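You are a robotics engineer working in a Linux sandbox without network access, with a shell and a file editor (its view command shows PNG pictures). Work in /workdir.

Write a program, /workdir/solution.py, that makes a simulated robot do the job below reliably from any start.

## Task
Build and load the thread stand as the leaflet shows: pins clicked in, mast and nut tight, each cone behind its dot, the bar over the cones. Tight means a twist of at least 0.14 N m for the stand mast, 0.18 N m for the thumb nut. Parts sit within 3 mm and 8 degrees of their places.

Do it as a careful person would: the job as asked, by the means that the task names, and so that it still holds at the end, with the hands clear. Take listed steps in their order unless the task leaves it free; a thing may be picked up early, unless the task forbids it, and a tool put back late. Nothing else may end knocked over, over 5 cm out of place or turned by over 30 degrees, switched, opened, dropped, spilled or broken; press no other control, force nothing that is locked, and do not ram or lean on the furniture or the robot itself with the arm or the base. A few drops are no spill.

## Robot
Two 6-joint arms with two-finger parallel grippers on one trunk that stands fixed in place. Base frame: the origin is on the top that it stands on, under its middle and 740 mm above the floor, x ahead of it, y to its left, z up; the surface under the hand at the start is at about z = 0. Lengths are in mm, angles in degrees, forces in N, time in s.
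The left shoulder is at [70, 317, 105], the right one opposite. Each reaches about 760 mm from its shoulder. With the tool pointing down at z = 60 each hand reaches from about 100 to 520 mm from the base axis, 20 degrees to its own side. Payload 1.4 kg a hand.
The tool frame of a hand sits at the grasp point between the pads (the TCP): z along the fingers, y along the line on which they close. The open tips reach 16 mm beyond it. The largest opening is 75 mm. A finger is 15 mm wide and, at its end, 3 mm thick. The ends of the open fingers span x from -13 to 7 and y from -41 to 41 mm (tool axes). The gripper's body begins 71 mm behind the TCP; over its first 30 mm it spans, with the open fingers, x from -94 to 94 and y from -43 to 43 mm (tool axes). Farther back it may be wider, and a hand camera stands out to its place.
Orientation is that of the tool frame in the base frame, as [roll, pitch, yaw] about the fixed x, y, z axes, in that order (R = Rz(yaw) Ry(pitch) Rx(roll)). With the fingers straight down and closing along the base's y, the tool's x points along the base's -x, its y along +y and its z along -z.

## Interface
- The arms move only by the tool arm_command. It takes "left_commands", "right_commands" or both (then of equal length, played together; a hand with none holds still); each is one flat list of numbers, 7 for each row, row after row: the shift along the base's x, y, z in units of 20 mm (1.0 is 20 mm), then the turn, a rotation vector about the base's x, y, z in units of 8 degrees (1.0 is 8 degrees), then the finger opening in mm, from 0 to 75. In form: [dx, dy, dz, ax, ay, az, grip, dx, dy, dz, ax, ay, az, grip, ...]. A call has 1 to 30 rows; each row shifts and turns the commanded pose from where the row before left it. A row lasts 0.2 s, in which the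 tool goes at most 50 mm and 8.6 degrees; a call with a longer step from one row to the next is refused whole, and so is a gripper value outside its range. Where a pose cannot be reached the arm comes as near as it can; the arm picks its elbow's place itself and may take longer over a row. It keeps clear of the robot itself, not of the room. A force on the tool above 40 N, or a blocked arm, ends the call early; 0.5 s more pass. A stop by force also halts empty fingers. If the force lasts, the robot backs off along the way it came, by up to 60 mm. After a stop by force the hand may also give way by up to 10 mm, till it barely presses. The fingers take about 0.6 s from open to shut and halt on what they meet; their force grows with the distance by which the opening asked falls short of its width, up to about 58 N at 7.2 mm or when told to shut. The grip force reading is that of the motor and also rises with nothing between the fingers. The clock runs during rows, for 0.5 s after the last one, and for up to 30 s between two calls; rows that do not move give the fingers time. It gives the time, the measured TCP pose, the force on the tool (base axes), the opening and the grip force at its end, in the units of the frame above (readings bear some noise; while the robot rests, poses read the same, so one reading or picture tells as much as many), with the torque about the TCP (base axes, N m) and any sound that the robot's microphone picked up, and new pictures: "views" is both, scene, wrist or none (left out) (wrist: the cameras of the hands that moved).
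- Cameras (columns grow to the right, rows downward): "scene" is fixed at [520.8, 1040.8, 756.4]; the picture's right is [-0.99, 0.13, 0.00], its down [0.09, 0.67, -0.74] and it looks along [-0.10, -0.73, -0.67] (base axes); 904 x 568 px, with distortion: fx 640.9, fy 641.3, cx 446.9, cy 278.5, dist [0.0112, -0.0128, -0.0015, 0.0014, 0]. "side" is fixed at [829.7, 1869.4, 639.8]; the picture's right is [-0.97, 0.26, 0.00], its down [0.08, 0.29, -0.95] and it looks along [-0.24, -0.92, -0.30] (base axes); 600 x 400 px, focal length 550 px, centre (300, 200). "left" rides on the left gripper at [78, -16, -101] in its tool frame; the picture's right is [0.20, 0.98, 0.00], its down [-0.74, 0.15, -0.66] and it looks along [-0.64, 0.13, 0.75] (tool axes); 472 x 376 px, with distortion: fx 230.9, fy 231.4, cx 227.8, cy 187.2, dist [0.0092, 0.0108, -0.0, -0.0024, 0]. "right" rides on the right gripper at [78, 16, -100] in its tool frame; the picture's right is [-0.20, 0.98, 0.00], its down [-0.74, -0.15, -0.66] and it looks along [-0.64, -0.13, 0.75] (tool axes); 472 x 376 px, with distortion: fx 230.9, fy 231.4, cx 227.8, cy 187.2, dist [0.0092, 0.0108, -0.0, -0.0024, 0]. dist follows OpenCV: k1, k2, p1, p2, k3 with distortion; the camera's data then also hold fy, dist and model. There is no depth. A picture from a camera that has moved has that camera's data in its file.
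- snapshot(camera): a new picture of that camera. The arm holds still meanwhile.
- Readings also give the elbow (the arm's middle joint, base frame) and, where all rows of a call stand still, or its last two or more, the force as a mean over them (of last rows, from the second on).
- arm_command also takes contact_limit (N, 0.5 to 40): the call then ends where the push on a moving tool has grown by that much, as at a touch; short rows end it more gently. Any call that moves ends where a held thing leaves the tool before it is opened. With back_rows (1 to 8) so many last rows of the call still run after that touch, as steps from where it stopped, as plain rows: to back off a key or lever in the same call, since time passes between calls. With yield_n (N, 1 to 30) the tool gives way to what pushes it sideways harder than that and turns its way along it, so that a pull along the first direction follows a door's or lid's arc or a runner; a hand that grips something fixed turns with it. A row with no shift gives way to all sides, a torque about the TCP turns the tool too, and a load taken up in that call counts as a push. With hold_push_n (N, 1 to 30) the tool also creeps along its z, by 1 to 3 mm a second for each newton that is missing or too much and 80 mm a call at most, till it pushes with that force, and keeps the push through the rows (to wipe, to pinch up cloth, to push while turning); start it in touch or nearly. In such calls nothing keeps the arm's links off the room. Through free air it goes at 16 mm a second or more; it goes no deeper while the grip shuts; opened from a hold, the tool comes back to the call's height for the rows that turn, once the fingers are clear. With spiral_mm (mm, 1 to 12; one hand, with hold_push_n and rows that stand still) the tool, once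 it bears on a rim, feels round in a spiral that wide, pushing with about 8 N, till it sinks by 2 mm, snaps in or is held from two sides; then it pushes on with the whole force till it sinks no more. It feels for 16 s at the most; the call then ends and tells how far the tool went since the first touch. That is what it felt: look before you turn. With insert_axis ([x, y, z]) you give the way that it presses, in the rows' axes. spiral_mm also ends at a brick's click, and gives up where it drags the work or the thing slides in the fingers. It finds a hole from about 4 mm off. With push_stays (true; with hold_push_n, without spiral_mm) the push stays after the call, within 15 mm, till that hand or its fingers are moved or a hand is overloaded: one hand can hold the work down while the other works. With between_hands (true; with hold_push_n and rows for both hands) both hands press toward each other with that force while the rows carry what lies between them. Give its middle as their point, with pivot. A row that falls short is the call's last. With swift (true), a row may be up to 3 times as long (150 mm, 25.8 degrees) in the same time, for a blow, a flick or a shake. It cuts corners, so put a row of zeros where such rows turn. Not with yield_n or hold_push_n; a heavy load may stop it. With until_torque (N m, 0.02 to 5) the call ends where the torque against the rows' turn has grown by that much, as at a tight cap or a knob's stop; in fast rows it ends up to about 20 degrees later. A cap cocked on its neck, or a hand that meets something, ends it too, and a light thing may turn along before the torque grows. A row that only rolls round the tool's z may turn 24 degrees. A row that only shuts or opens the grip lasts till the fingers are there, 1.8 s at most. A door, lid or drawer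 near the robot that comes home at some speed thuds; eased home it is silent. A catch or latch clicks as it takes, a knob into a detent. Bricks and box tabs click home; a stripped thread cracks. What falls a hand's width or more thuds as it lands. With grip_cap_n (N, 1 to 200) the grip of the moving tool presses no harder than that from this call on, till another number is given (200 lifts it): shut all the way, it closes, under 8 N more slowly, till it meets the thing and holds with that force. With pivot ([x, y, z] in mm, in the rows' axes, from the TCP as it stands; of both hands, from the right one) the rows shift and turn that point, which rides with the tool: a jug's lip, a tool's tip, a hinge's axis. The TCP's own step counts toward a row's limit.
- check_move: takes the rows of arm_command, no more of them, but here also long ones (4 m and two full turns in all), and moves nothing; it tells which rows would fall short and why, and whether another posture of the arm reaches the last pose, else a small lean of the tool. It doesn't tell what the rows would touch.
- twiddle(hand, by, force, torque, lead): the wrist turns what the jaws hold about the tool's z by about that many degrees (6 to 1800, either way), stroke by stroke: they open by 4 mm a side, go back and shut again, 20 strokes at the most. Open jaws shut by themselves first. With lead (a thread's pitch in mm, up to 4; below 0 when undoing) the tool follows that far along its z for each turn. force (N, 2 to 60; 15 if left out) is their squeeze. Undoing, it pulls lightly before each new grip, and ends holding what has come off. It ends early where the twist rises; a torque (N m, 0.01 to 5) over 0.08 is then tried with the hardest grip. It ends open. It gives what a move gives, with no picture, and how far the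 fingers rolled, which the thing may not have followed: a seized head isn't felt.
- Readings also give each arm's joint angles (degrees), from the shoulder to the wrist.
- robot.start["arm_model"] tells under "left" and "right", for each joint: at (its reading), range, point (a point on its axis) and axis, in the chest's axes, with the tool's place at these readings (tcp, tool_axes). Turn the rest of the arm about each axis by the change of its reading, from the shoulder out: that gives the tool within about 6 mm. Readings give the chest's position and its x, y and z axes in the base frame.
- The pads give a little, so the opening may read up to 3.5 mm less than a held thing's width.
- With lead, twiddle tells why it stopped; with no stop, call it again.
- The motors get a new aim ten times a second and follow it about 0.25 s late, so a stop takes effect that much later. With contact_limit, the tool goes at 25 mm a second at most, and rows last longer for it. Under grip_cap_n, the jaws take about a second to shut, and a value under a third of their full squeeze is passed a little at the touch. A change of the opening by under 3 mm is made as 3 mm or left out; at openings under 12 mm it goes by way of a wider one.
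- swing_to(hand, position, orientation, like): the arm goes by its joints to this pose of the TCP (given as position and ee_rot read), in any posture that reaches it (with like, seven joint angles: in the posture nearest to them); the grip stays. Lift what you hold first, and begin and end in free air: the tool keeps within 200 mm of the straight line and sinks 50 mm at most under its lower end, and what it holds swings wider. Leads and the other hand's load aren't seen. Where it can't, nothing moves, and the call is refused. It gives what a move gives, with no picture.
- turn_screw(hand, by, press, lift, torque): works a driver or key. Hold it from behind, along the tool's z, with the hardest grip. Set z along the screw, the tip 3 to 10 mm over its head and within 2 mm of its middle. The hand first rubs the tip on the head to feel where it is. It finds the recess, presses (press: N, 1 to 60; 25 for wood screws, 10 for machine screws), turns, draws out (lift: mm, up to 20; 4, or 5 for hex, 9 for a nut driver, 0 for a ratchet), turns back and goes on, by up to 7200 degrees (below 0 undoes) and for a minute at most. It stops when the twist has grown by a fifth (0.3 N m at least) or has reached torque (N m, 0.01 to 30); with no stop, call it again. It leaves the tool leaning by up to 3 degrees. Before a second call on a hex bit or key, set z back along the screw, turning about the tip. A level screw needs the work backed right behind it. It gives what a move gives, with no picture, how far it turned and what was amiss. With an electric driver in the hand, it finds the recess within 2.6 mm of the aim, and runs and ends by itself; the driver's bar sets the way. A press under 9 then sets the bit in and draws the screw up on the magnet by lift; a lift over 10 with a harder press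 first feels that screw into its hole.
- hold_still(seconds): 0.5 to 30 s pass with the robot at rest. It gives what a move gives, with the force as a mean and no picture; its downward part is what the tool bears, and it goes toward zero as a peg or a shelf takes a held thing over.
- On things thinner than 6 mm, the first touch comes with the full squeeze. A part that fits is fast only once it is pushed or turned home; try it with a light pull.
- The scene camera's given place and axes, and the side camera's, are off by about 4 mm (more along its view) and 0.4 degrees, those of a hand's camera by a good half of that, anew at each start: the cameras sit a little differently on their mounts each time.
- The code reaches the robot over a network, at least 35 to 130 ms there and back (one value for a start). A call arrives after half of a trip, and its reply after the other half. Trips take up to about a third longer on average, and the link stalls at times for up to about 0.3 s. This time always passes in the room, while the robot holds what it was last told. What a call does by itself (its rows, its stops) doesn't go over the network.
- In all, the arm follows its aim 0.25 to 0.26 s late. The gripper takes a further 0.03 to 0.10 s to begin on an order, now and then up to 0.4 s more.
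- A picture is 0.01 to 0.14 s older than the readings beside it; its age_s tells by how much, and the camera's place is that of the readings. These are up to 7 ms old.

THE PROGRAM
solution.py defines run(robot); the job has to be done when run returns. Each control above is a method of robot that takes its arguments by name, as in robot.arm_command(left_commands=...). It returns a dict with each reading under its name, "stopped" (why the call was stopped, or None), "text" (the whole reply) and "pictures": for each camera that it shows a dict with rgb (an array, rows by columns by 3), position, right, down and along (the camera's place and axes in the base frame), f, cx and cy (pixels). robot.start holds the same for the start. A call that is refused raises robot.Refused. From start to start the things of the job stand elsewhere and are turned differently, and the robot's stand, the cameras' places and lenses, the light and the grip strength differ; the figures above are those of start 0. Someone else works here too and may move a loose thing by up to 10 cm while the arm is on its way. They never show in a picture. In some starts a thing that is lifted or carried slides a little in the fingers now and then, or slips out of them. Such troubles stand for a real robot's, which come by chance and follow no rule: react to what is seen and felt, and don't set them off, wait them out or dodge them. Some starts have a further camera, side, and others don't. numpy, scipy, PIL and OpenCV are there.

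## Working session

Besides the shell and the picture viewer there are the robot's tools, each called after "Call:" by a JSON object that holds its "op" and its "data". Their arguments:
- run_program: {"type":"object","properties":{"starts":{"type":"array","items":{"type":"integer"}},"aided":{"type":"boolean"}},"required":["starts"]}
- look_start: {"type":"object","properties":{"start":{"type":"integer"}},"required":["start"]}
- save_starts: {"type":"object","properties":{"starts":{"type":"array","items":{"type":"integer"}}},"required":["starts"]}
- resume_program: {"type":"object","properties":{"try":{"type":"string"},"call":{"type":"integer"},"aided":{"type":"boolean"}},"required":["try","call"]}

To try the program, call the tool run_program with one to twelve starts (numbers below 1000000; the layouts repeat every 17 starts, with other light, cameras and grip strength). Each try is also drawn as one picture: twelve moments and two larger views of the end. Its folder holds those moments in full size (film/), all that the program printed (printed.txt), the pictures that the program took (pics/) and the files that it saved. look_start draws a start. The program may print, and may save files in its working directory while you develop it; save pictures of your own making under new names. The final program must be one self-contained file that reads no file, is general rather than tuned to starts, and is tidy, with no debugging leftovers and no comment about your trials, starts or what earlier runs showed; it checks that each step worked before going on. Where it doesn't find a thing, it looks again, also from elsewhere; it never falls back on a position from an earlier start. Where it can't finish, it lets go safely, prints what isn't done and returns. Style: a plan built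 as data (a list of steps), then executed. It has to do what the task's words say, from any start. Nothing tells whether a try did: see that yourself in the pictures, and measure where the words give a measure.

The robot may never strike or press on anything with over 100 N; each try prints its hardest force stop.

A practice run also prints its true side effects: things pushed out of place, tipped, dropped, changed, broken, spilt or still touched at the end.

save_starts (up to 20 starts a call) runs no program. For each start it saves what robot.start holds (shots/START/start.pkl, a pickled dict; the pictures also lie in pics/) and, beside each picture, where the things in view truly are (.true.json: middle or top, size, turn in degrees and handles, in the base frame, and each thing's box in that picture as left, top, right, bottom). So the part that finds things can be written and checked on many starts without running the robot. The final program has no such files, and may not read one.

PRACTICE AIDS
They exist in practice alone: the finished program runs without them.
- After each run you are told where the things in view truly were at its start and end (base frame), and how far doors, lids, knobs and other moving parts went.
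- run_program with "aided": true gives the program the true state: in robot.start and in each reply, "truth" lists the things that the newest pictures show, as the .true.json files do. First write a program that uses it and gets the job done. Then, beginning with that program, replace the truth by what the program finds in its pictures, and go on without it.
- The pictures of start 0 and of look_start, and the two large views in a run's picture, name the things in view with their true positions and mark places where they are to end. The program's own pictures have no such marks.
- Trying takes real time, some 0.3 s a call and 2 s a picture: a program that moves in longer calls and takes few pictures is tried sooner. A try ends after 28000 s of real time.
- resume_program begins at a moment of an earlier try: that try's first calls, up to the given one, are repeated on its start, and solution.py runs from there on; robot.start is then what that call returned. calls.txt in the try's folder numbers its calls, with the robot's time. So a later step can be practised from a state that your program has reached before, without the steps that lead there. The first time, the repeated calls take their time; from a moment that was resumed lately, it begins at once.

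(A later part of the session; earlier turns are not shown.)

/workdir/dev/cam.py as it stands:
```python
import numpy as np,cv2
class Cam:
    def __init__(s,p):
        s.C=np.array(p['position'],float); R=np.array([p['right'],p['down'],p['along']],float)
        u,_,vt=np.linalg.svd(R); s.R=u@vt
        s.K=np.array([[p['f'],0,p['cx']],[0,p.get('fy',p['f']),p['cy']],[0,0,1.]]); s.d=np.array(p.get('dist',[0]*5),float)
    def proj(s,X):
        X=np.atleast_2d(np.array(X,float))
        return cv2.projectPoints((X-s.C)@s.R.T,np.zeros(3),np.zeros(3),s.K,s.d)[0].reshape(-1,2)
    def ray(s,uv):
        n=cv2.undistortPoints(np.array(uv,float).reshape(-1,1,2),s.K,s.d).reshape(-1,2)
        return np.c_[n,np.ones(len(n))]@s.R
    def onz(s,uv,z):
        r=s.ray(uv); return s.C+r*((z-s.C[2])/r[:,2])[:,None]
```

```bash
cd /workdir; cat > dev/base.py <<'E'
import numpy as np, cv2, pickle, time
from scipy.spatial.transform import Rotation as Ro
np.set_printoptions(precision=2,suppress=True,linewidth=170)
def rot(v): return cv2.Rodrigues(np.asarray(v,float))[0]
def rotvec(R): return Ro.from_matrix(R).as_rotvec()
R0=np.diag([-1.,1,-1])
def orient(psi,theta): return rot([0,0,np.radians(psi)])@rot([0,-np.radians(theta),0])@R0
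def rpy(e): return Ro.from_euler('xyz',e,degrees=True).as_matrix()
SG={'left':1.,'right':-1.}
LO=np.array([-148,-88,2,-88,2,-118.]);HI=np.array([173,118,175,88,178,118.])
def fk(side,q,links=False):
    s=SG[side];q=np.radians(q)
    P=[np.array(p,float) for p in [(60,300*s,64),(80,300*s,105),(80,300*s,369),(20,300*s,614),(20,300*s,688),(20,300*s,688),(64,133.7*s,688)]]
    A=[np.array(a,float) for a in [(0,0,-s),(0,1,0),(0,1,0),(0,1,0),(-s,0,0),(0,1,0)]]
    T=np.array([[1,0,0],[0,0,-s],[0,s,0.]])
    R=np.eye(3);p=P[0];out=[p];ax=[]
    for j in range(6):
        ax.append(R@A[j]);R=R@rot(A[j]*q[j]);p=p+R@(P[j+1]-P[j]);out.append(p)
    return (p,R@T,np.array(out),np.array(ax)) if links else (p,R@T)
def ik(side,p,R):
    s=SG[side];Q=p-44*R[:,0]-166.3*R[:,2]-np.array([60,300*s,105.])
    az=np.arctan2(Q[1],Q[0]);e=np.array([np.cos(az),np.sin(az),0]);n=np.array([-e[1],e[0],0])
    z=R[:,2];lat=z@n;u=z-lat*n;u/=np.linalg.norm(u)
    W=Q-74*u;r=W@e-20;h=W[2];d=np.hypot(r,h);L1,L2=264.,np.hypot(60,245)
    c=(d*d-L1*L1-L2*L2)/(2*L1*L2)
    if abs(c)>1: return None
    b=np.arccos(c);q2=np.arctan2(r,h)-np.arctan2(L2*np.sin(b),L1+L2*c);q3=b+np.arctan2(60,245)
    q4=np.arctan2(u@e,u[2])-q2-q3;q4=(q4+np.pi)%(2*np.pi)-np.pi
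    q5=np.arccos(-s*lat)
    x0=np.cross(n,u);y0=np.cross(z,x0)
    q6=-s*np.arctan2(R[:,0]@y0,R[:,0]@x0)
    return np.degrees([-s*az,q2,q3,q4,q5,q6])
def margin(q): return -99 if q is None else min((q-LO).min(),(HI-q).min(),q[2]-13.76)
def q6(r,side): return np.array(r[side+'_joint angles'])[[0,1,3,4,5,6]]
class Log:
    def __init__(s,robot):
        s.r=robot;s.start=robot.start;s.Refused=robot.Refused;s.f=open('log.pkl','wb');s.last=robot.start;s.n=0
        pickle.dump(('start',{},robot.start,None),s.f);s.tag=None
    def __getattr__(s,name):
        def f(**k):
            r=getattr(s.r,name)(**k);s.n+=1
            pickle.dump((name,k,r,s.tag),s.f);s.f.flush()
            if 'left_position' in r: s.last=r
            return r
        return f
def readlog(d):
    out=[]
    with open(d+'/log.pkl','rb') as f:
        while True:
            try: out.append(pickle.load(f))
            except EOFError: return out
class Arm:
    def __init__(s,robot,side):
        s.r=robot;s.side=side;s.p,s.R=s.read();s.grip=s.r.last[side+'_finger_gap']
    def read(s):
        r=s.r.last;return np.array(r[s.side+'_position']),rpy(r[s.side+'_ee_rot'])
    def go(s,p=None,R=None,grip=None,step=30,astep=6,hold=0,**k):
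        p=s.p if p is None else np.array(p,float);R=s.R if R is None else R
        if grip is not None:s.grip=grip
        d=p-s.p;w=np.degrees(rotvec(R@s.R.T))
        n=int(max(1,np.ceil(np.linalg.norm(d)/step),np.ceil(np.linalg.norm(w)/astep)))
        rows=[list(d/n/20)+list(w/n/8)+[s.grip]]*n+[[0]*6+[s.grip]]*hold
        s.p,s.R=p,R
        for i in range(0,len(rows),30):
            s.r.tag=(s.side,p,R)
            kk=dict(k)
            if i+30<len(rows): kk.pop('views',None)
            r=s.r.arm_command(**{s.side+'_commands':[float(x) for row in rows[i:i+30] for x in row]},**kk)
            if r['stopped']: print('STOP',r['stopped']);break
        return r
    def show(s,t=''):
        p,R=s.read();r=s.r.last
        print(t,s.side[0],'t%.1f'%r['t'],'cmd',s.p,'err',p-s.p,np.degrees(rotvec(R@s.R.T)),'F',r[s.side+'_force'],'T',r[s.side+'_torque'],'gap',r[s.side+'_finger_gap'],r[s.side+'_gripper_force'])
E
cat > tmp/t.py <<'E'
import sys;sys.path.insert(0,'dev')
from base import *
for st in (0,1,11):
  s=pickle.load(open(f'shots/{st}/start.pkl','rb'))
  for side in SG:
    q=q6(s,side);p,R=fk(side,q);print(p-s[side+'_position'],np.degrees(rotvec(R@rpy(s[side+'_ee_rot']).T)),ik(side,p,R)-q)
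for side in SG:
  q=np.array([20,30,60,40,60,-70.]);print(ik(side,*fk(side,q)))
# max radial reach by height, pitch and heading relative to the radial direction
for z in (20,90,150,215):
  print('z',z,'rows theta, cols heading -120..120')
  for th in (-60,-45,-30,-15,0,15,30,45,60):
    row=[]
    for psi in range(-150,151,30):
        ok=[r for r in range(100,800,5) if margin(ik('right',np.array([60+r,-300,z]),orient(psi,th)))>3]
        row.append('%3d-%3d'%(min(ok),max(ok)) if ok else '   -   ')
    print('%4d'%th,' '.join(row[5:]))
E
python3 tmp/t.py
```

```text
[ 0.31 -0.1   0.26] [-0.03 -0.04  0.  ] [ 0. -0.  0.  0.  0. -0.]
[-0.1   0.09  0.1 ] [-0.01 -0.03 -0.  ] [ 0. -0.  0. -0.  0.  0.]
[-0.15 -0.35  0.3 ] [ 0.    0.01 -0.  ] [ 0.  0. -0.  0.  0.  0.]
[-0.05 -0.   -0.07] [-0.01  0.    0.  ] [ 0. -0.  0. -0.  0.  0.]
[-0.2   0.1   0.08] [ 0.  0. -0.] [-0. -0.  0. -0.  0. -0.]
[ 0.12  0.13 -0.18] [ 0.06 -0.02  0.1 ] [ 0. -0. -0.  0.  0.  0.]
[ 20.  30.  60.  40.  60. -70.]
[ 20.  30.  60.  40.  60. -70.]
z 20 rows theta, cols heading -120..120
 -60 100-125 100-140 100-200 100-405 100-555 100-165
 -45 100-190 100-210 100-290 100-465 100-610 100-210
 -30 100-275 100-300 100-370 100-485 100-585 100-180
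 -15 100-370 100-385 100-430 100-495 100-560 100-130
   0 100-460 100-465 100-480 100-500 100-455    -   
  15 100-530 100-525 100-520 100-500    -       -   
  30 100-595 100-585 100-550 115-495    -       -   
  45 135-660 100-640 115-580 265-470    -       -   
  60 275-715 125-690 175-610    -       -       -   
z 90 rows theta, cols heading -120..120
 -60    -       -       -    110-280 100-555 100-220
 -45    -       -       -    100-400 100-590 130-210
 -30 100-125 100-160 100-270 100-435 100-565 125-180
 -15 100-285 100-305 100-365 100-450 100-525 115-130
   0 100-410 100-415 100-430 100-450 100-455    -   
  15 100-500 100-495 100-480 100-445    -       -   
  30 100-570 100-555 100-520 130-435    -       -   
  45 100-640 110-615 130-555 265-390    -       -   
  60 165-700 135-675 175-590    -       -       -   
z 150 rows theta, cols heading -120..120
 -60    -       -       -       -    190-555 170-220
 -45    -       -       -       -    175-570 165-210
 -30    -       -       -    250-305 170-530 155-180
 -15    -       -       -    190-350 165-470    -   
   0 135-315 140-320 150-335 175-360 195-380    -   
  15 100-455 100-445 130-415 195-345    -       -   
  30 100-535 100-525 140-475    -       -       -   
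  45 100-610 120-590 170-525    -       -       -   
  60 125-680 150-650 205-565    -       -       -   
z 215 rows theta, cols heading -120..120
 -60    -       -       -       -    255-555 190-220
 -45    -       -       -       -    250-525 190-210
 -30    -       -       -       -    265-445    -   
 -15    -       -       -       -       -       -   
   0    -       -       -       -       -       -   
  15 195-345 230-315    -       -       -       -   
  30 110-485 145-470 255-355    -       -       -   
  45 100-570 145-545 240-460    -       -       -   
  60 125-645 160-615 255-520    -       -       -   
```

```bash
cd /workdir; cat > tmp/t.py <<'E'
import sys;sys.path.insert(0,'dev')
from base import *
from cam import Cam
s=pickle.load(open('shots/1/start.pkl','rb'));c=Cam(s['pictures']['scene'])
print(c.onz([(354,303),(392,274),(446,233),(480,207)],12))
print(c.onz([(328,270),(366,243),(420,204),(454,179)],26))
print(c.onz([(294,276),(342,324),(503,202),(453,162)],12))
print(c.onz([(306,248),(229,190)],0))
E
python3 tmp/t.py
cat > dev/exp1.py <<'E'
def run(robot):
    r=Log(robot);a=Arm(r,'right');b=Arm(r,'left')
    a.show('start')
    a.go(hold=2);a.show('zero rows')
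    a.go(hold=2);a.show('zero rows')
    a.go([396,-295,170],orient(0,15));a.show()
    a.go([380,-250,230],orient(10,30));a.show()
    a.go(hold=4);a.show('hold')
    for ax in range(3):
        for sg in (1,-1):
            for i in range(5):
                d=np.zeros(3);d[ax]=sg*1.5
                a.go(a.p+d);a.show('step%d%+d'%(ax,sg))
    b.go([396,295,170],orient(0,15));b.go([300,300,230],orient(-30,30));b.show()
    for p,psi,th in [((400,-150,200),20,20),((400,-150,150),20,10),((420,-130,110),30,0),((420,-130,110),30,30),((420,-130,110),0,30),((420,-130,140),0,45),((420,-130,140),60,45),((430,-170,90),60,15),((430,-170,90),90,0),((430,-170,90),0,0),((420,-130,110),30,30),((380,-180,200),30,30)]:
        print(margin(ik('right',np.array(p,float),orient(psi,th))))
        a.go(p,orient(psi,th),views='both');a.show()
    print(r.last['text'])
    for g in (50,30,12,0):
        a.go(grip=g,views='wrist');a.show()
    a.go([300,-300,250],orient(0,30),grip=75)
    for p,psi,th in [((300,220,200),-60,25),((300,200,140),-60,15),((260,160,150),-20,20),((240,150,150),-40,30),((300,300,230),-30,30)]:
        print(margin(ik('left',np.array(p,float),orient(psi,th))))
        b.go(p,orient(psi,th),views='both');b.show()
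E
cat dev/base.py dev/exp1.py > solution.py
```

```text
[[ 387.49   31.44   12.  ]
 [ 387.41  -45.48   12.  ]
 [ 386.97 -161.54   12.  ]
 [ 386.94 -239.46   12.  ]]
[[ 453.7    27.14   26.  ]
 [ 452.59  -48.65   26.  ]
 [ 451.86 -163.88   26.  ]
 [ 452.06 -241.53   26.  ]]
[[ 489.98   68.57   12.  ]
 [ 371.54   67.82   12.  ]
 [ 367.98 -274.89   12.  ]
 [ 489.61 -275.14   12.  ]]
[[527.83  18.67   0.  ]
 [715.41  40.87  -0.  ]]
```

Call:
{"op": "run_program", "data": {"starts": [1], "aided": true}}

```text
start 1: the program ran to its end; ended at 71 s after 59 calls; force stops 0; side effects: none; picture: runs/003_start1/film.png
truly, at the start (base frame, mm): cone holder middle [459.0, 161.0, 20.0], turned -58.0 degrees; overlock cone middle [429.0, -355.0, 54.0], turned -110.0 degrees; cone holder middle [169.0, -30.0, 20.0], turned 58.0 degrees; overlock cone middle [328.0, -342.0, 54.0], turned -10.0 degrees; cone holder middle [642.0, 208.0, 20.0], turned 44.0 degrees; overlock cone middle [526.0, -469.0, 54.0], turned -69.0 degrees; cone holder middle [149.0, 177.0, 20.0], turned -143.0 degrees; overlock cone middle [329.0, -438.0, 54.0], turned -106.0 degrees; guide bar middle [187.0, -247.0, 5.0], turned -92.0 degrees; pin cushion middle [201.0, 67.0, 17.0], turned 5.0 degrees; spool pin middle [308.0, 161.0, 51.0], turned -98.0 degrees; spool pin middle [301.0, 113.0, 51.0], turned -98.0 degrees; spool pin middle [295.0, 66.0, 51.0], turned -98.0 degrees; spool pin middle [289.0, 18.0, 51.0], turned -98.0 degrees; stand mast middle [281.0, -37.0, 103.0], turned -98.0 degrees; thumb nut middle [282.0, -126.0, 9.0], turned -72.0 degrees
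truly, at the end (base frame, mm): cone holder middle [459.0, 161.0, 20.0], turned -58.0 degrees; overlock cone middle [429.0, -355.0, 54.0], turned -110.0 degrees; cone holder middle [169.0, -30.0, 20.0], turned 58.0 degrees; overlock cone middle [328.0, -342.0, 54.0], turned -10.0 degrees; cone holder middle [642.0, 208.0, 20.0], turned 44.0 degrees; overlock cone middle [526.0, -469.0, 54.0], turned -69.0 degrees; cone holder middle [149.0, 177.0, 20.0], turned -143.0 degrees; overlock cone middle [329.0, -438.0, 54.0], turned -106.0 degrees; guide bar middle [187.0, -247.0, 5.0], turned -92.0 degrees; pin cushion middle [201.0, 67.0, 17.0], turned 5.0 degrees; spool pin middle [308.0, 161.0, 51.0], turned -98.0 degrees; spool pin middle [301.0, 113.0, 51.0], turned -98.0 degrees; spool pin middle [295.0, 66.0, 51.0], turned -98.0 degrees; spool pin middle [289.0, 18.0, 51.0], turned -98.0 degrees; stand mast middle [281.0, -37.0, 103.0], turned -98.0 degrees; thumb nut middle [282.0, -126.0, 9.0], turned -72.0 degrees
-170.   90.] err [-0.5 -1.9  1.7] [ 0.7 -0.2 -0.6] F [-4.1, -1.4, -1.8] T [0.07, -0.01, -0.03] gap 74.9 0.1
7.8832824014134815
 r t52.7 cmd [ 430. -170.   90.] err [0.7 2.1 2.2] [ 0.1 -0.3  0.7] F [-1.9, 0.2, -0.3] T [0.03, -0.02, 0.06] gap 74.9 0.0
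47.31862940738334
 r t55.0 cmd [ 420. -130.  110.] err [ 2.  -3.  -2.6] [-0.52  0.39 -0.95] F [3.7, 1.1, 1.3] T [0.02, 0.0, -0.04] gap 74.9 0.0
27.220953259427915
 r t56.4 cmd [ 380. -180.  200.] err [ 1.1  0.3 -5.8] [-0.48  0.3  -0.35] F [-1.4, -0.2, -2.2] T [-0.01, -0.13, -0.03] gap 74.9 0.1
t: 56.4
left_position: [303.0, 300.5, 231.3]
left_ee_rot: [179.3, 30.4, 150.1]
left_force: [0.9, 0.1, 1.9]
left_torque: [0.04, -0.03, 0.06]
left_finger_gap: 74.9
left_gripper_force: 0.1
left_joint angles: [-6.1, -17.1, 0.0, 95.9, 75.4, 73.3, -32.0]
left_elbow: [2.9, 294.0, 357.0]
right_position: [381.1, -179.7, 194.2]
right_ee_rot: [-179.7, 29.5, -150.2]
right_force: [-1.4, -0.2, -2.2]
right_torque: [-0.01, -0.13, -0.03]
right_finger_gap: 74.9
right_gripper_force: 0.1
right_joint angles: [19.4, -0.4, 0.0, 91.3, 60.0, 85.2, -9.1]
right_elbow: [77.0, -293.9, 369.1]
right joints allow a turn about the tool's z of: [130.0, -110.0]
chest position: [0.0, -0.0, 105.0]
chest axes: [[1.0, 0.0, 0.0], [0.0, 1.0, 0.0], [0.0, 0.0, 1.0]]
 r t57.5 cmd [ 380. -180.  200.] err [ 0.5 -0.1 -4.4] [-0.45  0.43 -0.1 ] F [0.2, 0.3, -1.1] T [-0.02, -0.04, -0.01] gap 50.0 0.1
 r t58.5 cmd [ 380. -180.  200.] err [ 0.2 -0.2 -4.5] [-0.5   0.52 -0.1 ] F [-0.7, -0.2, -2.0] T [0.0, -0.03, 0.0] gap 29.9 0.1
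 r t59.5 cmd [ 380. -180.  200.] err [ 0.3 -0.6 -4.5] [-0.27  0.65 -0.15] F [0.5, 0.5, -0.6] T [-0.01, 0.01, -0.03] gap 11.9 0.1
 r t60.6 cmd [ 380. -180.  200.] err [ 0.2 -0.3 -4.5] [-0.42  0.56 -0.15] F [0.1, -0.2, -1.5] T [0.0, -0.01, 0.03] gap 0.0 42.6
12.009426674740894
 l t64.2 cmd [300. 220. 200.] err [0.6 0.2 2. ] [ 0.15 -0.65  0.8 ] F [-1.1, 0.2, -1.3] T [-0.01, -0.01, 0.02] gap 74.9 0.1
19.941661547846863
 l t65.5 cmd [300. 200. 140.] err [0.7 1.  5.7] [-0.61 -0.35 -0.1 ] F [1.0, 0.8, 1.9] T [-0.01, 0.07, -0.03] gap 74.9 0.0
24.107396436087676
 l t67.5 cmd [260. 160. 150.] err [1.  0.4 0.6] [-0.27  0.63 -0.37] F [2.0, -0.2, 0.6] T [-0.01, 0.01, -0.07] gap 74.9 0.0
32.98989624420066
 l t69.0 cmd [240. 150. 150.] err [1.7 1.7 1. ] [0.51 0.48 0.75] F [3.2, -0.6, 2.2] T [0.05, 0.04, 0.07] gap 74.9 0.1
11.86857439435623
 l t71.0 cmd [300. 300. 230.] err [ 0.1  0.1 -3.8] [ 0.15 -0.09  0.2 ] F [-3.6, -1.6, -3.4] T [0.0, -0.01, 0.08] gap 74.9 0.0
```

```bash
cd /workdir; ls runs/003_start1 runs/003_start1/pics | head -40; head -42 runs/003_start1/printed.txt | cut -c1-150; head -5 runs/003_start1/calls.txt | cut -c1-200
cat > dev/mont.py <<'E'
import sys;sys.path.insert(0,'/workdir/dev')
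from base import *
def mont(ims,path,cols=3,scale=1):
    h=max(i.shape[0] for i in ims);w=max(i.shape[1] for i in ims)
    ims=[cv2.copyMakeBorder(i,0,h-i.shape[0],0,w-i.shape[1],0) for i in ims]
    while len(ims)%cols: ims.append(ims[0]*0)
    g=np.vstack([np.hstack(ims[i:i+cols]) for i in range(0,len(ims),cols)])
    if scale!=1: g=cv2.resize(g,None,fx=scale,fy=scale,interpolation=cv2.INTER_CUBIC if scale>1 else cv2.INTER_AREA)
    cv2.imwrite(path,g[:,:,::-1])
def lab(im,t):
    im=im.copy();cv2.putText(im,str(t),(4,18),0,.6,(255,255,0),2);return im
if __name__=='__main__':
    L=readlog(sys.argv[1]);cam=sys.argv[2];a,b=int(sys.argv[3]),int(sys.argv[4])
    ims=[lab(p['rgb'],i) for i,e in enumerate(L) for c,p in e[2].get('pictures',{}).items() if c in cam.split(',') and a<=i<=b]
    mont(ims,'tmp/m.png',int(sys.argv[5]) if len(sys.argv)>5 else 4,float(sys.argv[6]) if len(sys.argv)>6 else 1)
E
python3 dev/mont.py runs/003_start1 right 1 50
```

```text
runs/003_start1:
calls.txt
film
film.png
log.pkl
pics
printed.txt
solution.py

runs/003_start1/pics:
000_left.json
000_left.png
000_right.json
000_right.png
000_scene.json
000_scene.png
000_side.json
000_side.png
044_right.json
044_right.png
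044_scene.json
044_scene.png
045_right.json
045_right.png
045_scene.json
045_scene.png
046_right.json
046_right.png
046_scene.json
046_scene.png
047_right.json
047_right.png
047_scene.json
047_scene.png
048_right.json
048_right.png
048_scene.json
048_scene.png
049_right.json
049_right.png
start r t0.0 cmd [ 396.1 -295.3  124.2] err [0. 0. 0.] [0. 0. 0.] F [0.4, -0.2, -0.3] T [0.0, -0.02, -0.02] gap 74.9 0.1
zero rows r t1.2 cmd [ 396.1 -295.3  124.2] err [0.1 0.3 0. ] [-0.  -0.   0.1] F [0.2, 0.1, 0.0] T [0.01, 0.0, 0.01] gap 74.9 0.1
zero rows r t2.4 cmd [ 396.1 -295.3  124.2] err [0.1 0.3 0. ] [-0.  -0.   0.1] F [0.4, -0.6, 0.3] T [-0.02, -0.01, 0.02] gap 74.9 0.1
 r t3.7 cmd [ 396. -295.  170.] err [ 2.   0.  -1.5] [0.1  0.8  0.23] F [0.8, 0.2, 0.3] T [0.0, -0.02, -0.02] gap 74.9 0.1
 r t5.1 cmd [ 380. -250.  230.] err [ 1.3 -2.5 -0.3] [ 0.07  0.62 -0.6 ] F [0.7, -1.4, 0.6] T [-0.02, 0.08, 0.06] gap 74.9 0.0
hold r t6.7 cmd [ 380. -250.  230.] err [ 1.2 -2.4 -0.2] [ 0.07  0.62 -0.5 ] F [2.3, 0.3, 1.3] T [-0.02, 0.01, -0.02] gap 74.9 0.0
step0+1 r t7.5 cmd [ 381.5 -250.   230. ] err [ 0.  -2.2 -0.2] [ 0.09  0.52 -0.5 ] F [1.1, -0.2, 1.1] T [-0.04, 0.05, 0.0] gap 74.9 0.0
step0+1 r t8.3 cmd [ 383. -250.  230.] err [-1.6 -2.1 -0.2] [ 0.09  0.52 -0.5 ] F [0.5, -0.4, 1.5] T [-0.01, 0.05, -0.04] gap 74.9 0.0
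step0+1 r t9.2 cmd [ 384.5 -250.   230. ] err [-3.  -2.1 -0.2] [ 0.07  0.62 -0.5 ] F [-1.0, 0.5, -0.3] T [0.02, 0.05, -0.03] gap 74.9 0.0
step0+1 r t10.0 cmd [ 386. -250.  230.] err [-4.2 -2.  -0.7] [ 0.05  0.72 -0.5 ] F [-3.1, -0.6, -1.2] T [-0.05, 0.04, -0.05] gap 74.9 0.1
step0+1 r t10.8 cmd [ 387.5 -250.   230. ] err [-4.4 -1.9 -1.9] [ 0.05  0.72 -0.4 ] F [-1.7, -0.9, -2.9] T [0.01, 0.0, 0.0] gap 74.9 0.1
step0-1 r t11.7 cmd [ 386. -250.  230.] err [-2.9 -1.9 -1.9] [ 0.05  0.72 -0.4 ] F [-1.2, -1.3, -1.9] T [0.02, 0.06, -0.01] gap 74.9 0.0
step0-1 r t12.5 cmd [ 384.5 -250.   230. ] err [-1.5 -1.5 -1.8] [ 0.05  0.72 -0.3 ] F [-0.5, -0.1, -1.5] T [0.03, 0.02, -0.03] gap 74.9 0.0
step0-1 r t13.3 cmd [ 383. -250.  230.] err [ 0.  -1.5 -1.8] [ 0.05  0.72 -0.3 ] F [2.3, 0.3, 1.3] T [0.02, 0.04, 0.02] gap 74.9 0.0
step0-1 r t14.1 cmd [ 381.5 -250.   230. ] err [ 0.8 -1.6 -1.3] [ 0.09  0.52 -0.3 ] F [2.4, 0.2, 3.0] T [0.02, -0.02, -0.04] gap 74.9 0.0
step0-1 r t14.9 cmd [ 380. -250.  230.] err [ 0.8 -1.7 -1.8] [ 0.07  0.62 -0.3 ] F [2.5, 0.3, 2.4] T [0.04, 0.0, -0.01] gap 74.9 0.0
step1+1 r t15.8 cmd [ 380.  -248.5  230. ] err [ 0.7 -1.6 -2. ] [ 0.07  0.62 -0.1 ] F [3.1, -0.3, 1.7] T [0.01, 0.07, 0.05] gap 74.9 0.1
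step1+1 r t16.6 cmd [ 380. -247.  230.] err [ 0.5 -1.8 -1.8] [0.07 0.62 0.1 ] F [2.5, -1.0, 2.5] T [-0.02, 0.02, 0.03] gap 74.9 0.0
step1+1 r t17.4 cmd [ 380.  -245.5  230. ] err [ 0.3 -1.4 -1.8] [0.15 0.64 0.25] F [1.7, -0.7, 1.8] T [0.02, 0.0, 0.0] gap 74.9 0.1
step1+1 r t18.2 cmd [ 380. -244.  230.] err [-0.5 -1.  -2.1] [0.15 0.64 0.15] F [0.3, -1.5, 0.9] T [0.01, 0.0, 0.05] gap 74.9 0.2
step1+1 r t19.1 cmd [ 380.  -242.5  230. ] err [-0.3 -2.  -1.8] [0.15 0.64 0.25] F [0.6, 0.3, 1.1] T [0.0, 0.04, 0.0] gap 74.9 0.0
step1-1 r t19.9 cmd [ 380. -244.  230.] err [-0.3 -0.5 -1.8] [0.15 0.64 0.25] F [1.7, -1.4, 0.9] T [0.03, 0.01, 0.06] gap 74.9 0.0
step1-1 r t20.7 cmd [ 380.  -245.5  230. ] err [-0.1  0.  -2. ] [0.15 0.64 0.05] F [0.4, 0.5, -1.2] T [0.0, 0.05, 0.01] gap 74.9 0.0
step1-1 r t21.5 cmd [ 380. -247.  230.] err [-0.2  1.4 -2. ] [0.15 0.64 0.05] F [1.9, 0.4, 1.1] T [0.0, 0.04, -0.01] gap 74.9 0.1
step1-1 r t22.4 cmd [ 380.  -248.5  230. ] err [ 0.   1.7 -1.9] [ 0.07  0.62 -0.  ] F [0.9, 0.7, 2.0] T [0.02, 0.06, -0.02] gap 74.9 0.0
step1-1 r t23.2 cmd [ 380. -250.  230.] err [ 0.4  1.3 -1.9] [-0.02  0.61 -0.05] F [1.9, 0.7, 1.2] T [-0.06, 0.03, -0.02] gap 74.9 0.0
step2+1 r t24.0 cmd [ 380.  -250.   231.5] err [ 0.5  1.1 -3.4] [-0.02  0.61 -0.05] F [0.8, 1.1, 0.7] T [0.0, 0.01, -0.03] gap 74.9 0.1
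step2+1 r t24.8 cmd [ 380. -250.  233.] err [ 0.5  0.9 -4.9] [-0.02  0.61 -0.15] F [0.1, -0.1, -0.5] T [0.0, -0.05, -0.03] gap 74.9 0.2
step2+1 r t25.6 cmd [ 380.  -250.   234.5] err [ 0.4  0.5 -5.4] [-0.09  0.49 -0.2 ] F [-1.1, 0.3, -2.3] T [-0.01, -0.06, -0.07] gap 74.9 0.0
step2+1 r t26.5 cmd [ 380. -250.  236.] err [ 1.1  0.5 -2.2] [-0.   0.  -0.1] F [0.1, 0.2, -0.8] T [-0.01, -0.02, 0.02] gap 74.9 0.1
step2+1 r t27.3 cmd [ 380.  -250.   237.5] err [ 0.3  0.4 -2.2] [-0.   0.  -0.1] F [-1.1, -0.1, -2.5] T [-0.01, -0.04, -0.05] gap 74.9 0.2
step2-1 r t28.1 cmd [ 380. -250.  236.] err [ 0.2  0.4 -0.7] [-0.   0.  -0.1] F [-0.4, -0.1, -0.5] T [0.02, 0.01, 0.0] gap 74.9 0.0
step2-1 r t28.9 cmd [ 380.  -250.   234.5] err [0.2 0.4 0.6] [-0.   0.  -0.1] F [1.6, 0.8, 2.3] T [-0.03, 0.06, -0.01] gap 74.9 0.1
step2-1 r t29.8 cmd [ 380. -250.  233.] err [-0.1 -0.1 -0.1] [-0.05  0.3  -0.1 ] F [2.0, 1.5, 2.3] T [-0.02, 0.07, -0.06] gap 74.9 0.0
step2-1 r t30.6 cmd [ 380.  -250.   231.5] err [ 0.3 -0.2 -0.8] [-0.09  0.49 -0.1 ] F [1.6, 0.5, 1.5] T [-0.03, 0.06, -0.02] gap 74.9 0.1
step2-1 r t31.4 cmd [ 380. -250.  230.] err [ 0.3 -0.2 -1.8] [-0.1   0.59 -0.1 ] F [2.2, 0.4, 2.5] T [-0.07, 0.07, -0.02] gap 74.9 0.1
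 l t34.5 cmd [300. 300. 230.] err [3.4 0.6 1.5] [ 0.35 -0.78  0.4 ] F [0.6, -0.6, 0.6] T [0.05, -0.03, 0.05] gap 74.9 0.0
12.751697097465438
 r t35.9 cmd [ 400. -150.  200.] err [-0.5 -2.4  1.4] [ 0.29 -0.53  0.13] F [-3.7, -2.4, -4.4] T [0.06, -0.01, 0.0] gap 74.9 0.0
10.940378761973903
 r t36.9 cmd [ 400. -150.  150.] err [2.2 0.2 4.4] [ 0.35 -1.25  0.18] F [-1.7, -0.8, -0.1] T [0.0, -0.03, 0.04] gap 74.9 0.0
1.0501472158623244
1 1.2 s arm_command
2 2.4 s arm_command
3 3.7 s arm_command
4 5.1 s arm_command
5 6.7 s arm_command
```

View /workdir/tmp/m.png

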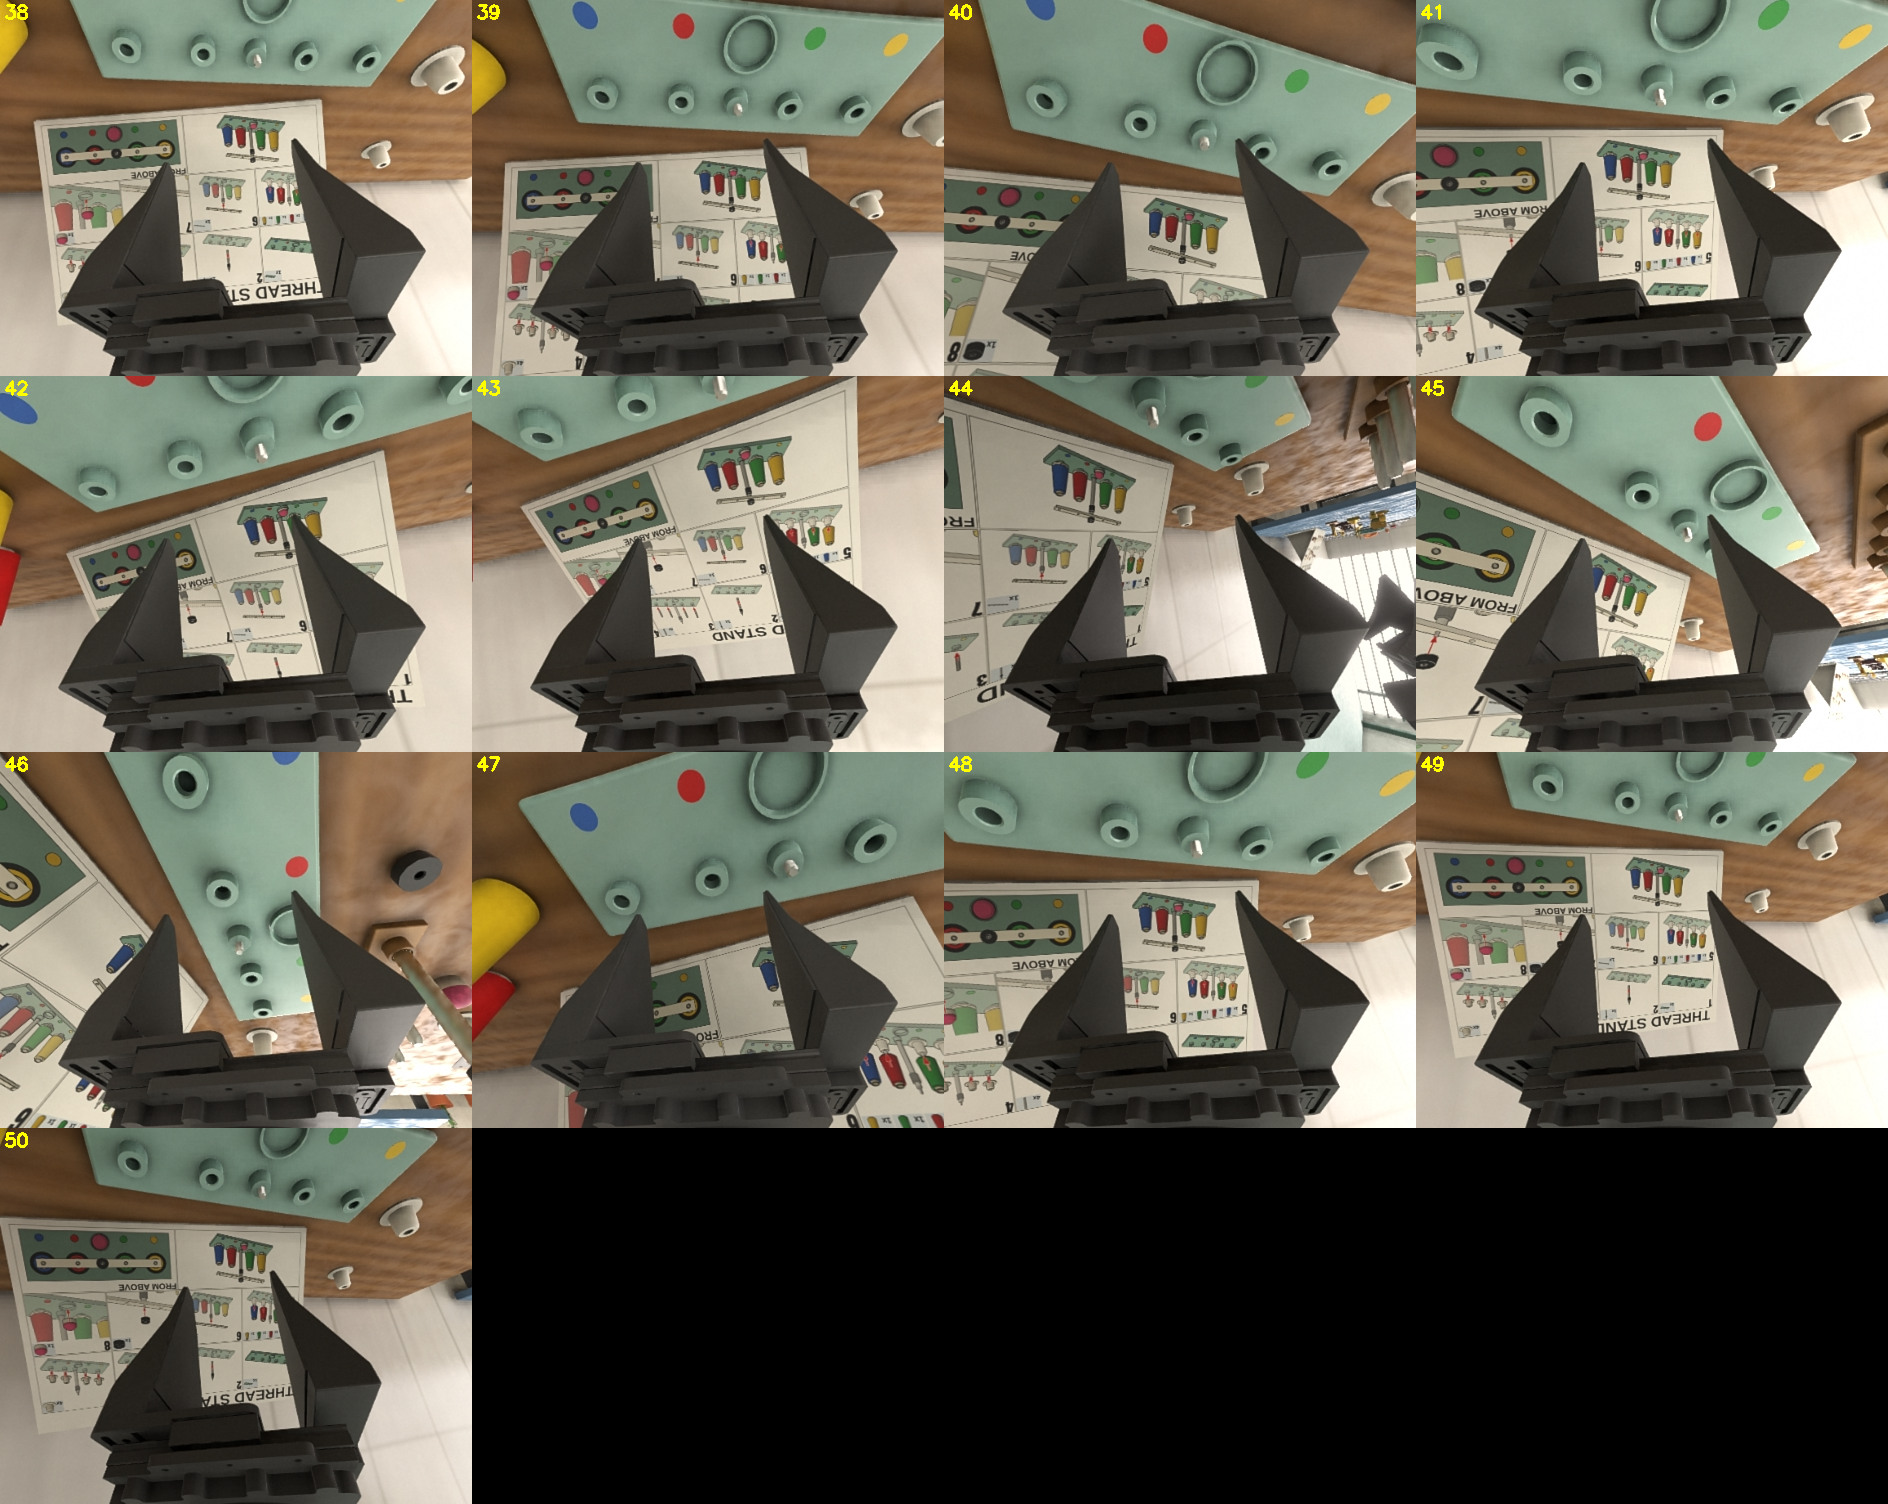

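```bash
cd /workdir; python3 dev/mont.py runs/003_start1 left 54 58 2 2
```

```text
(no output)
```

View /workdir/tmp/m.png

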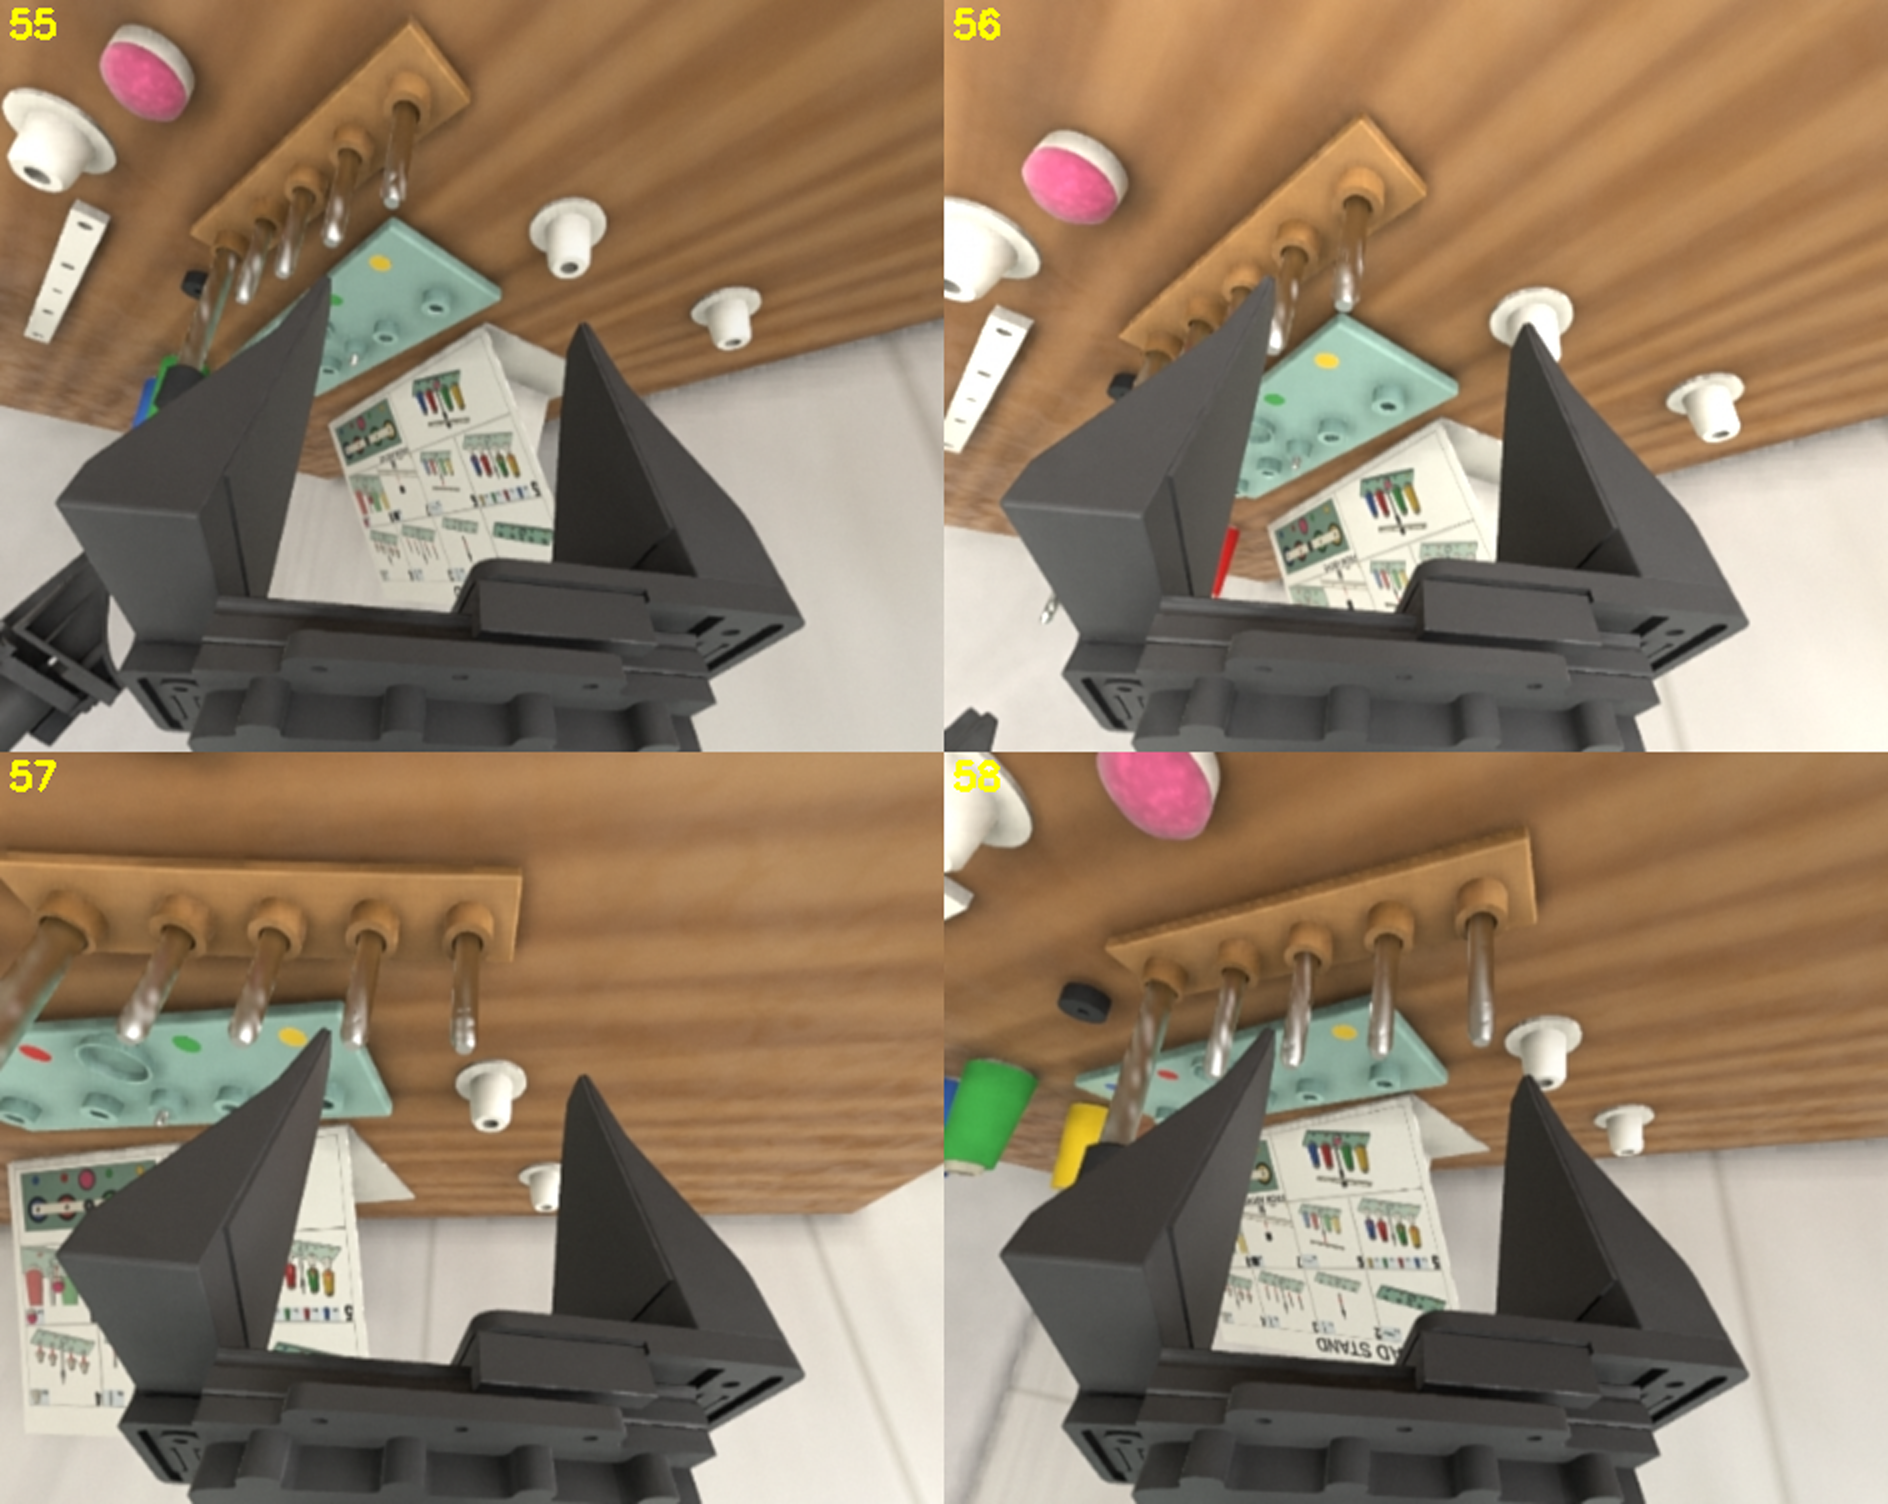

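```bash
cd /workdir; python3 - <<'E'
import sys;sys.path.insert(0,'dev')
from mont import *
L=readlog('runs/003_start1')
g=lambda i,c='right':L[i][2]['pictures'][c]['rgb'][::-1,::-1]
a=cv2.resize(g(47)[170:376,100:440],None,fx=4,fy=4,interpolation=cv2.INTER_CUBIC)
b=cv2.resize(g(42)[210:376,40:380],None,fx=4,fy=4,interpolation=cv2.INTER_CUBIC)
cv2.imwrite('tmp/m.png',np.vstack([a,b])[:,:,::-1])
E
```

```text
(no output)
```

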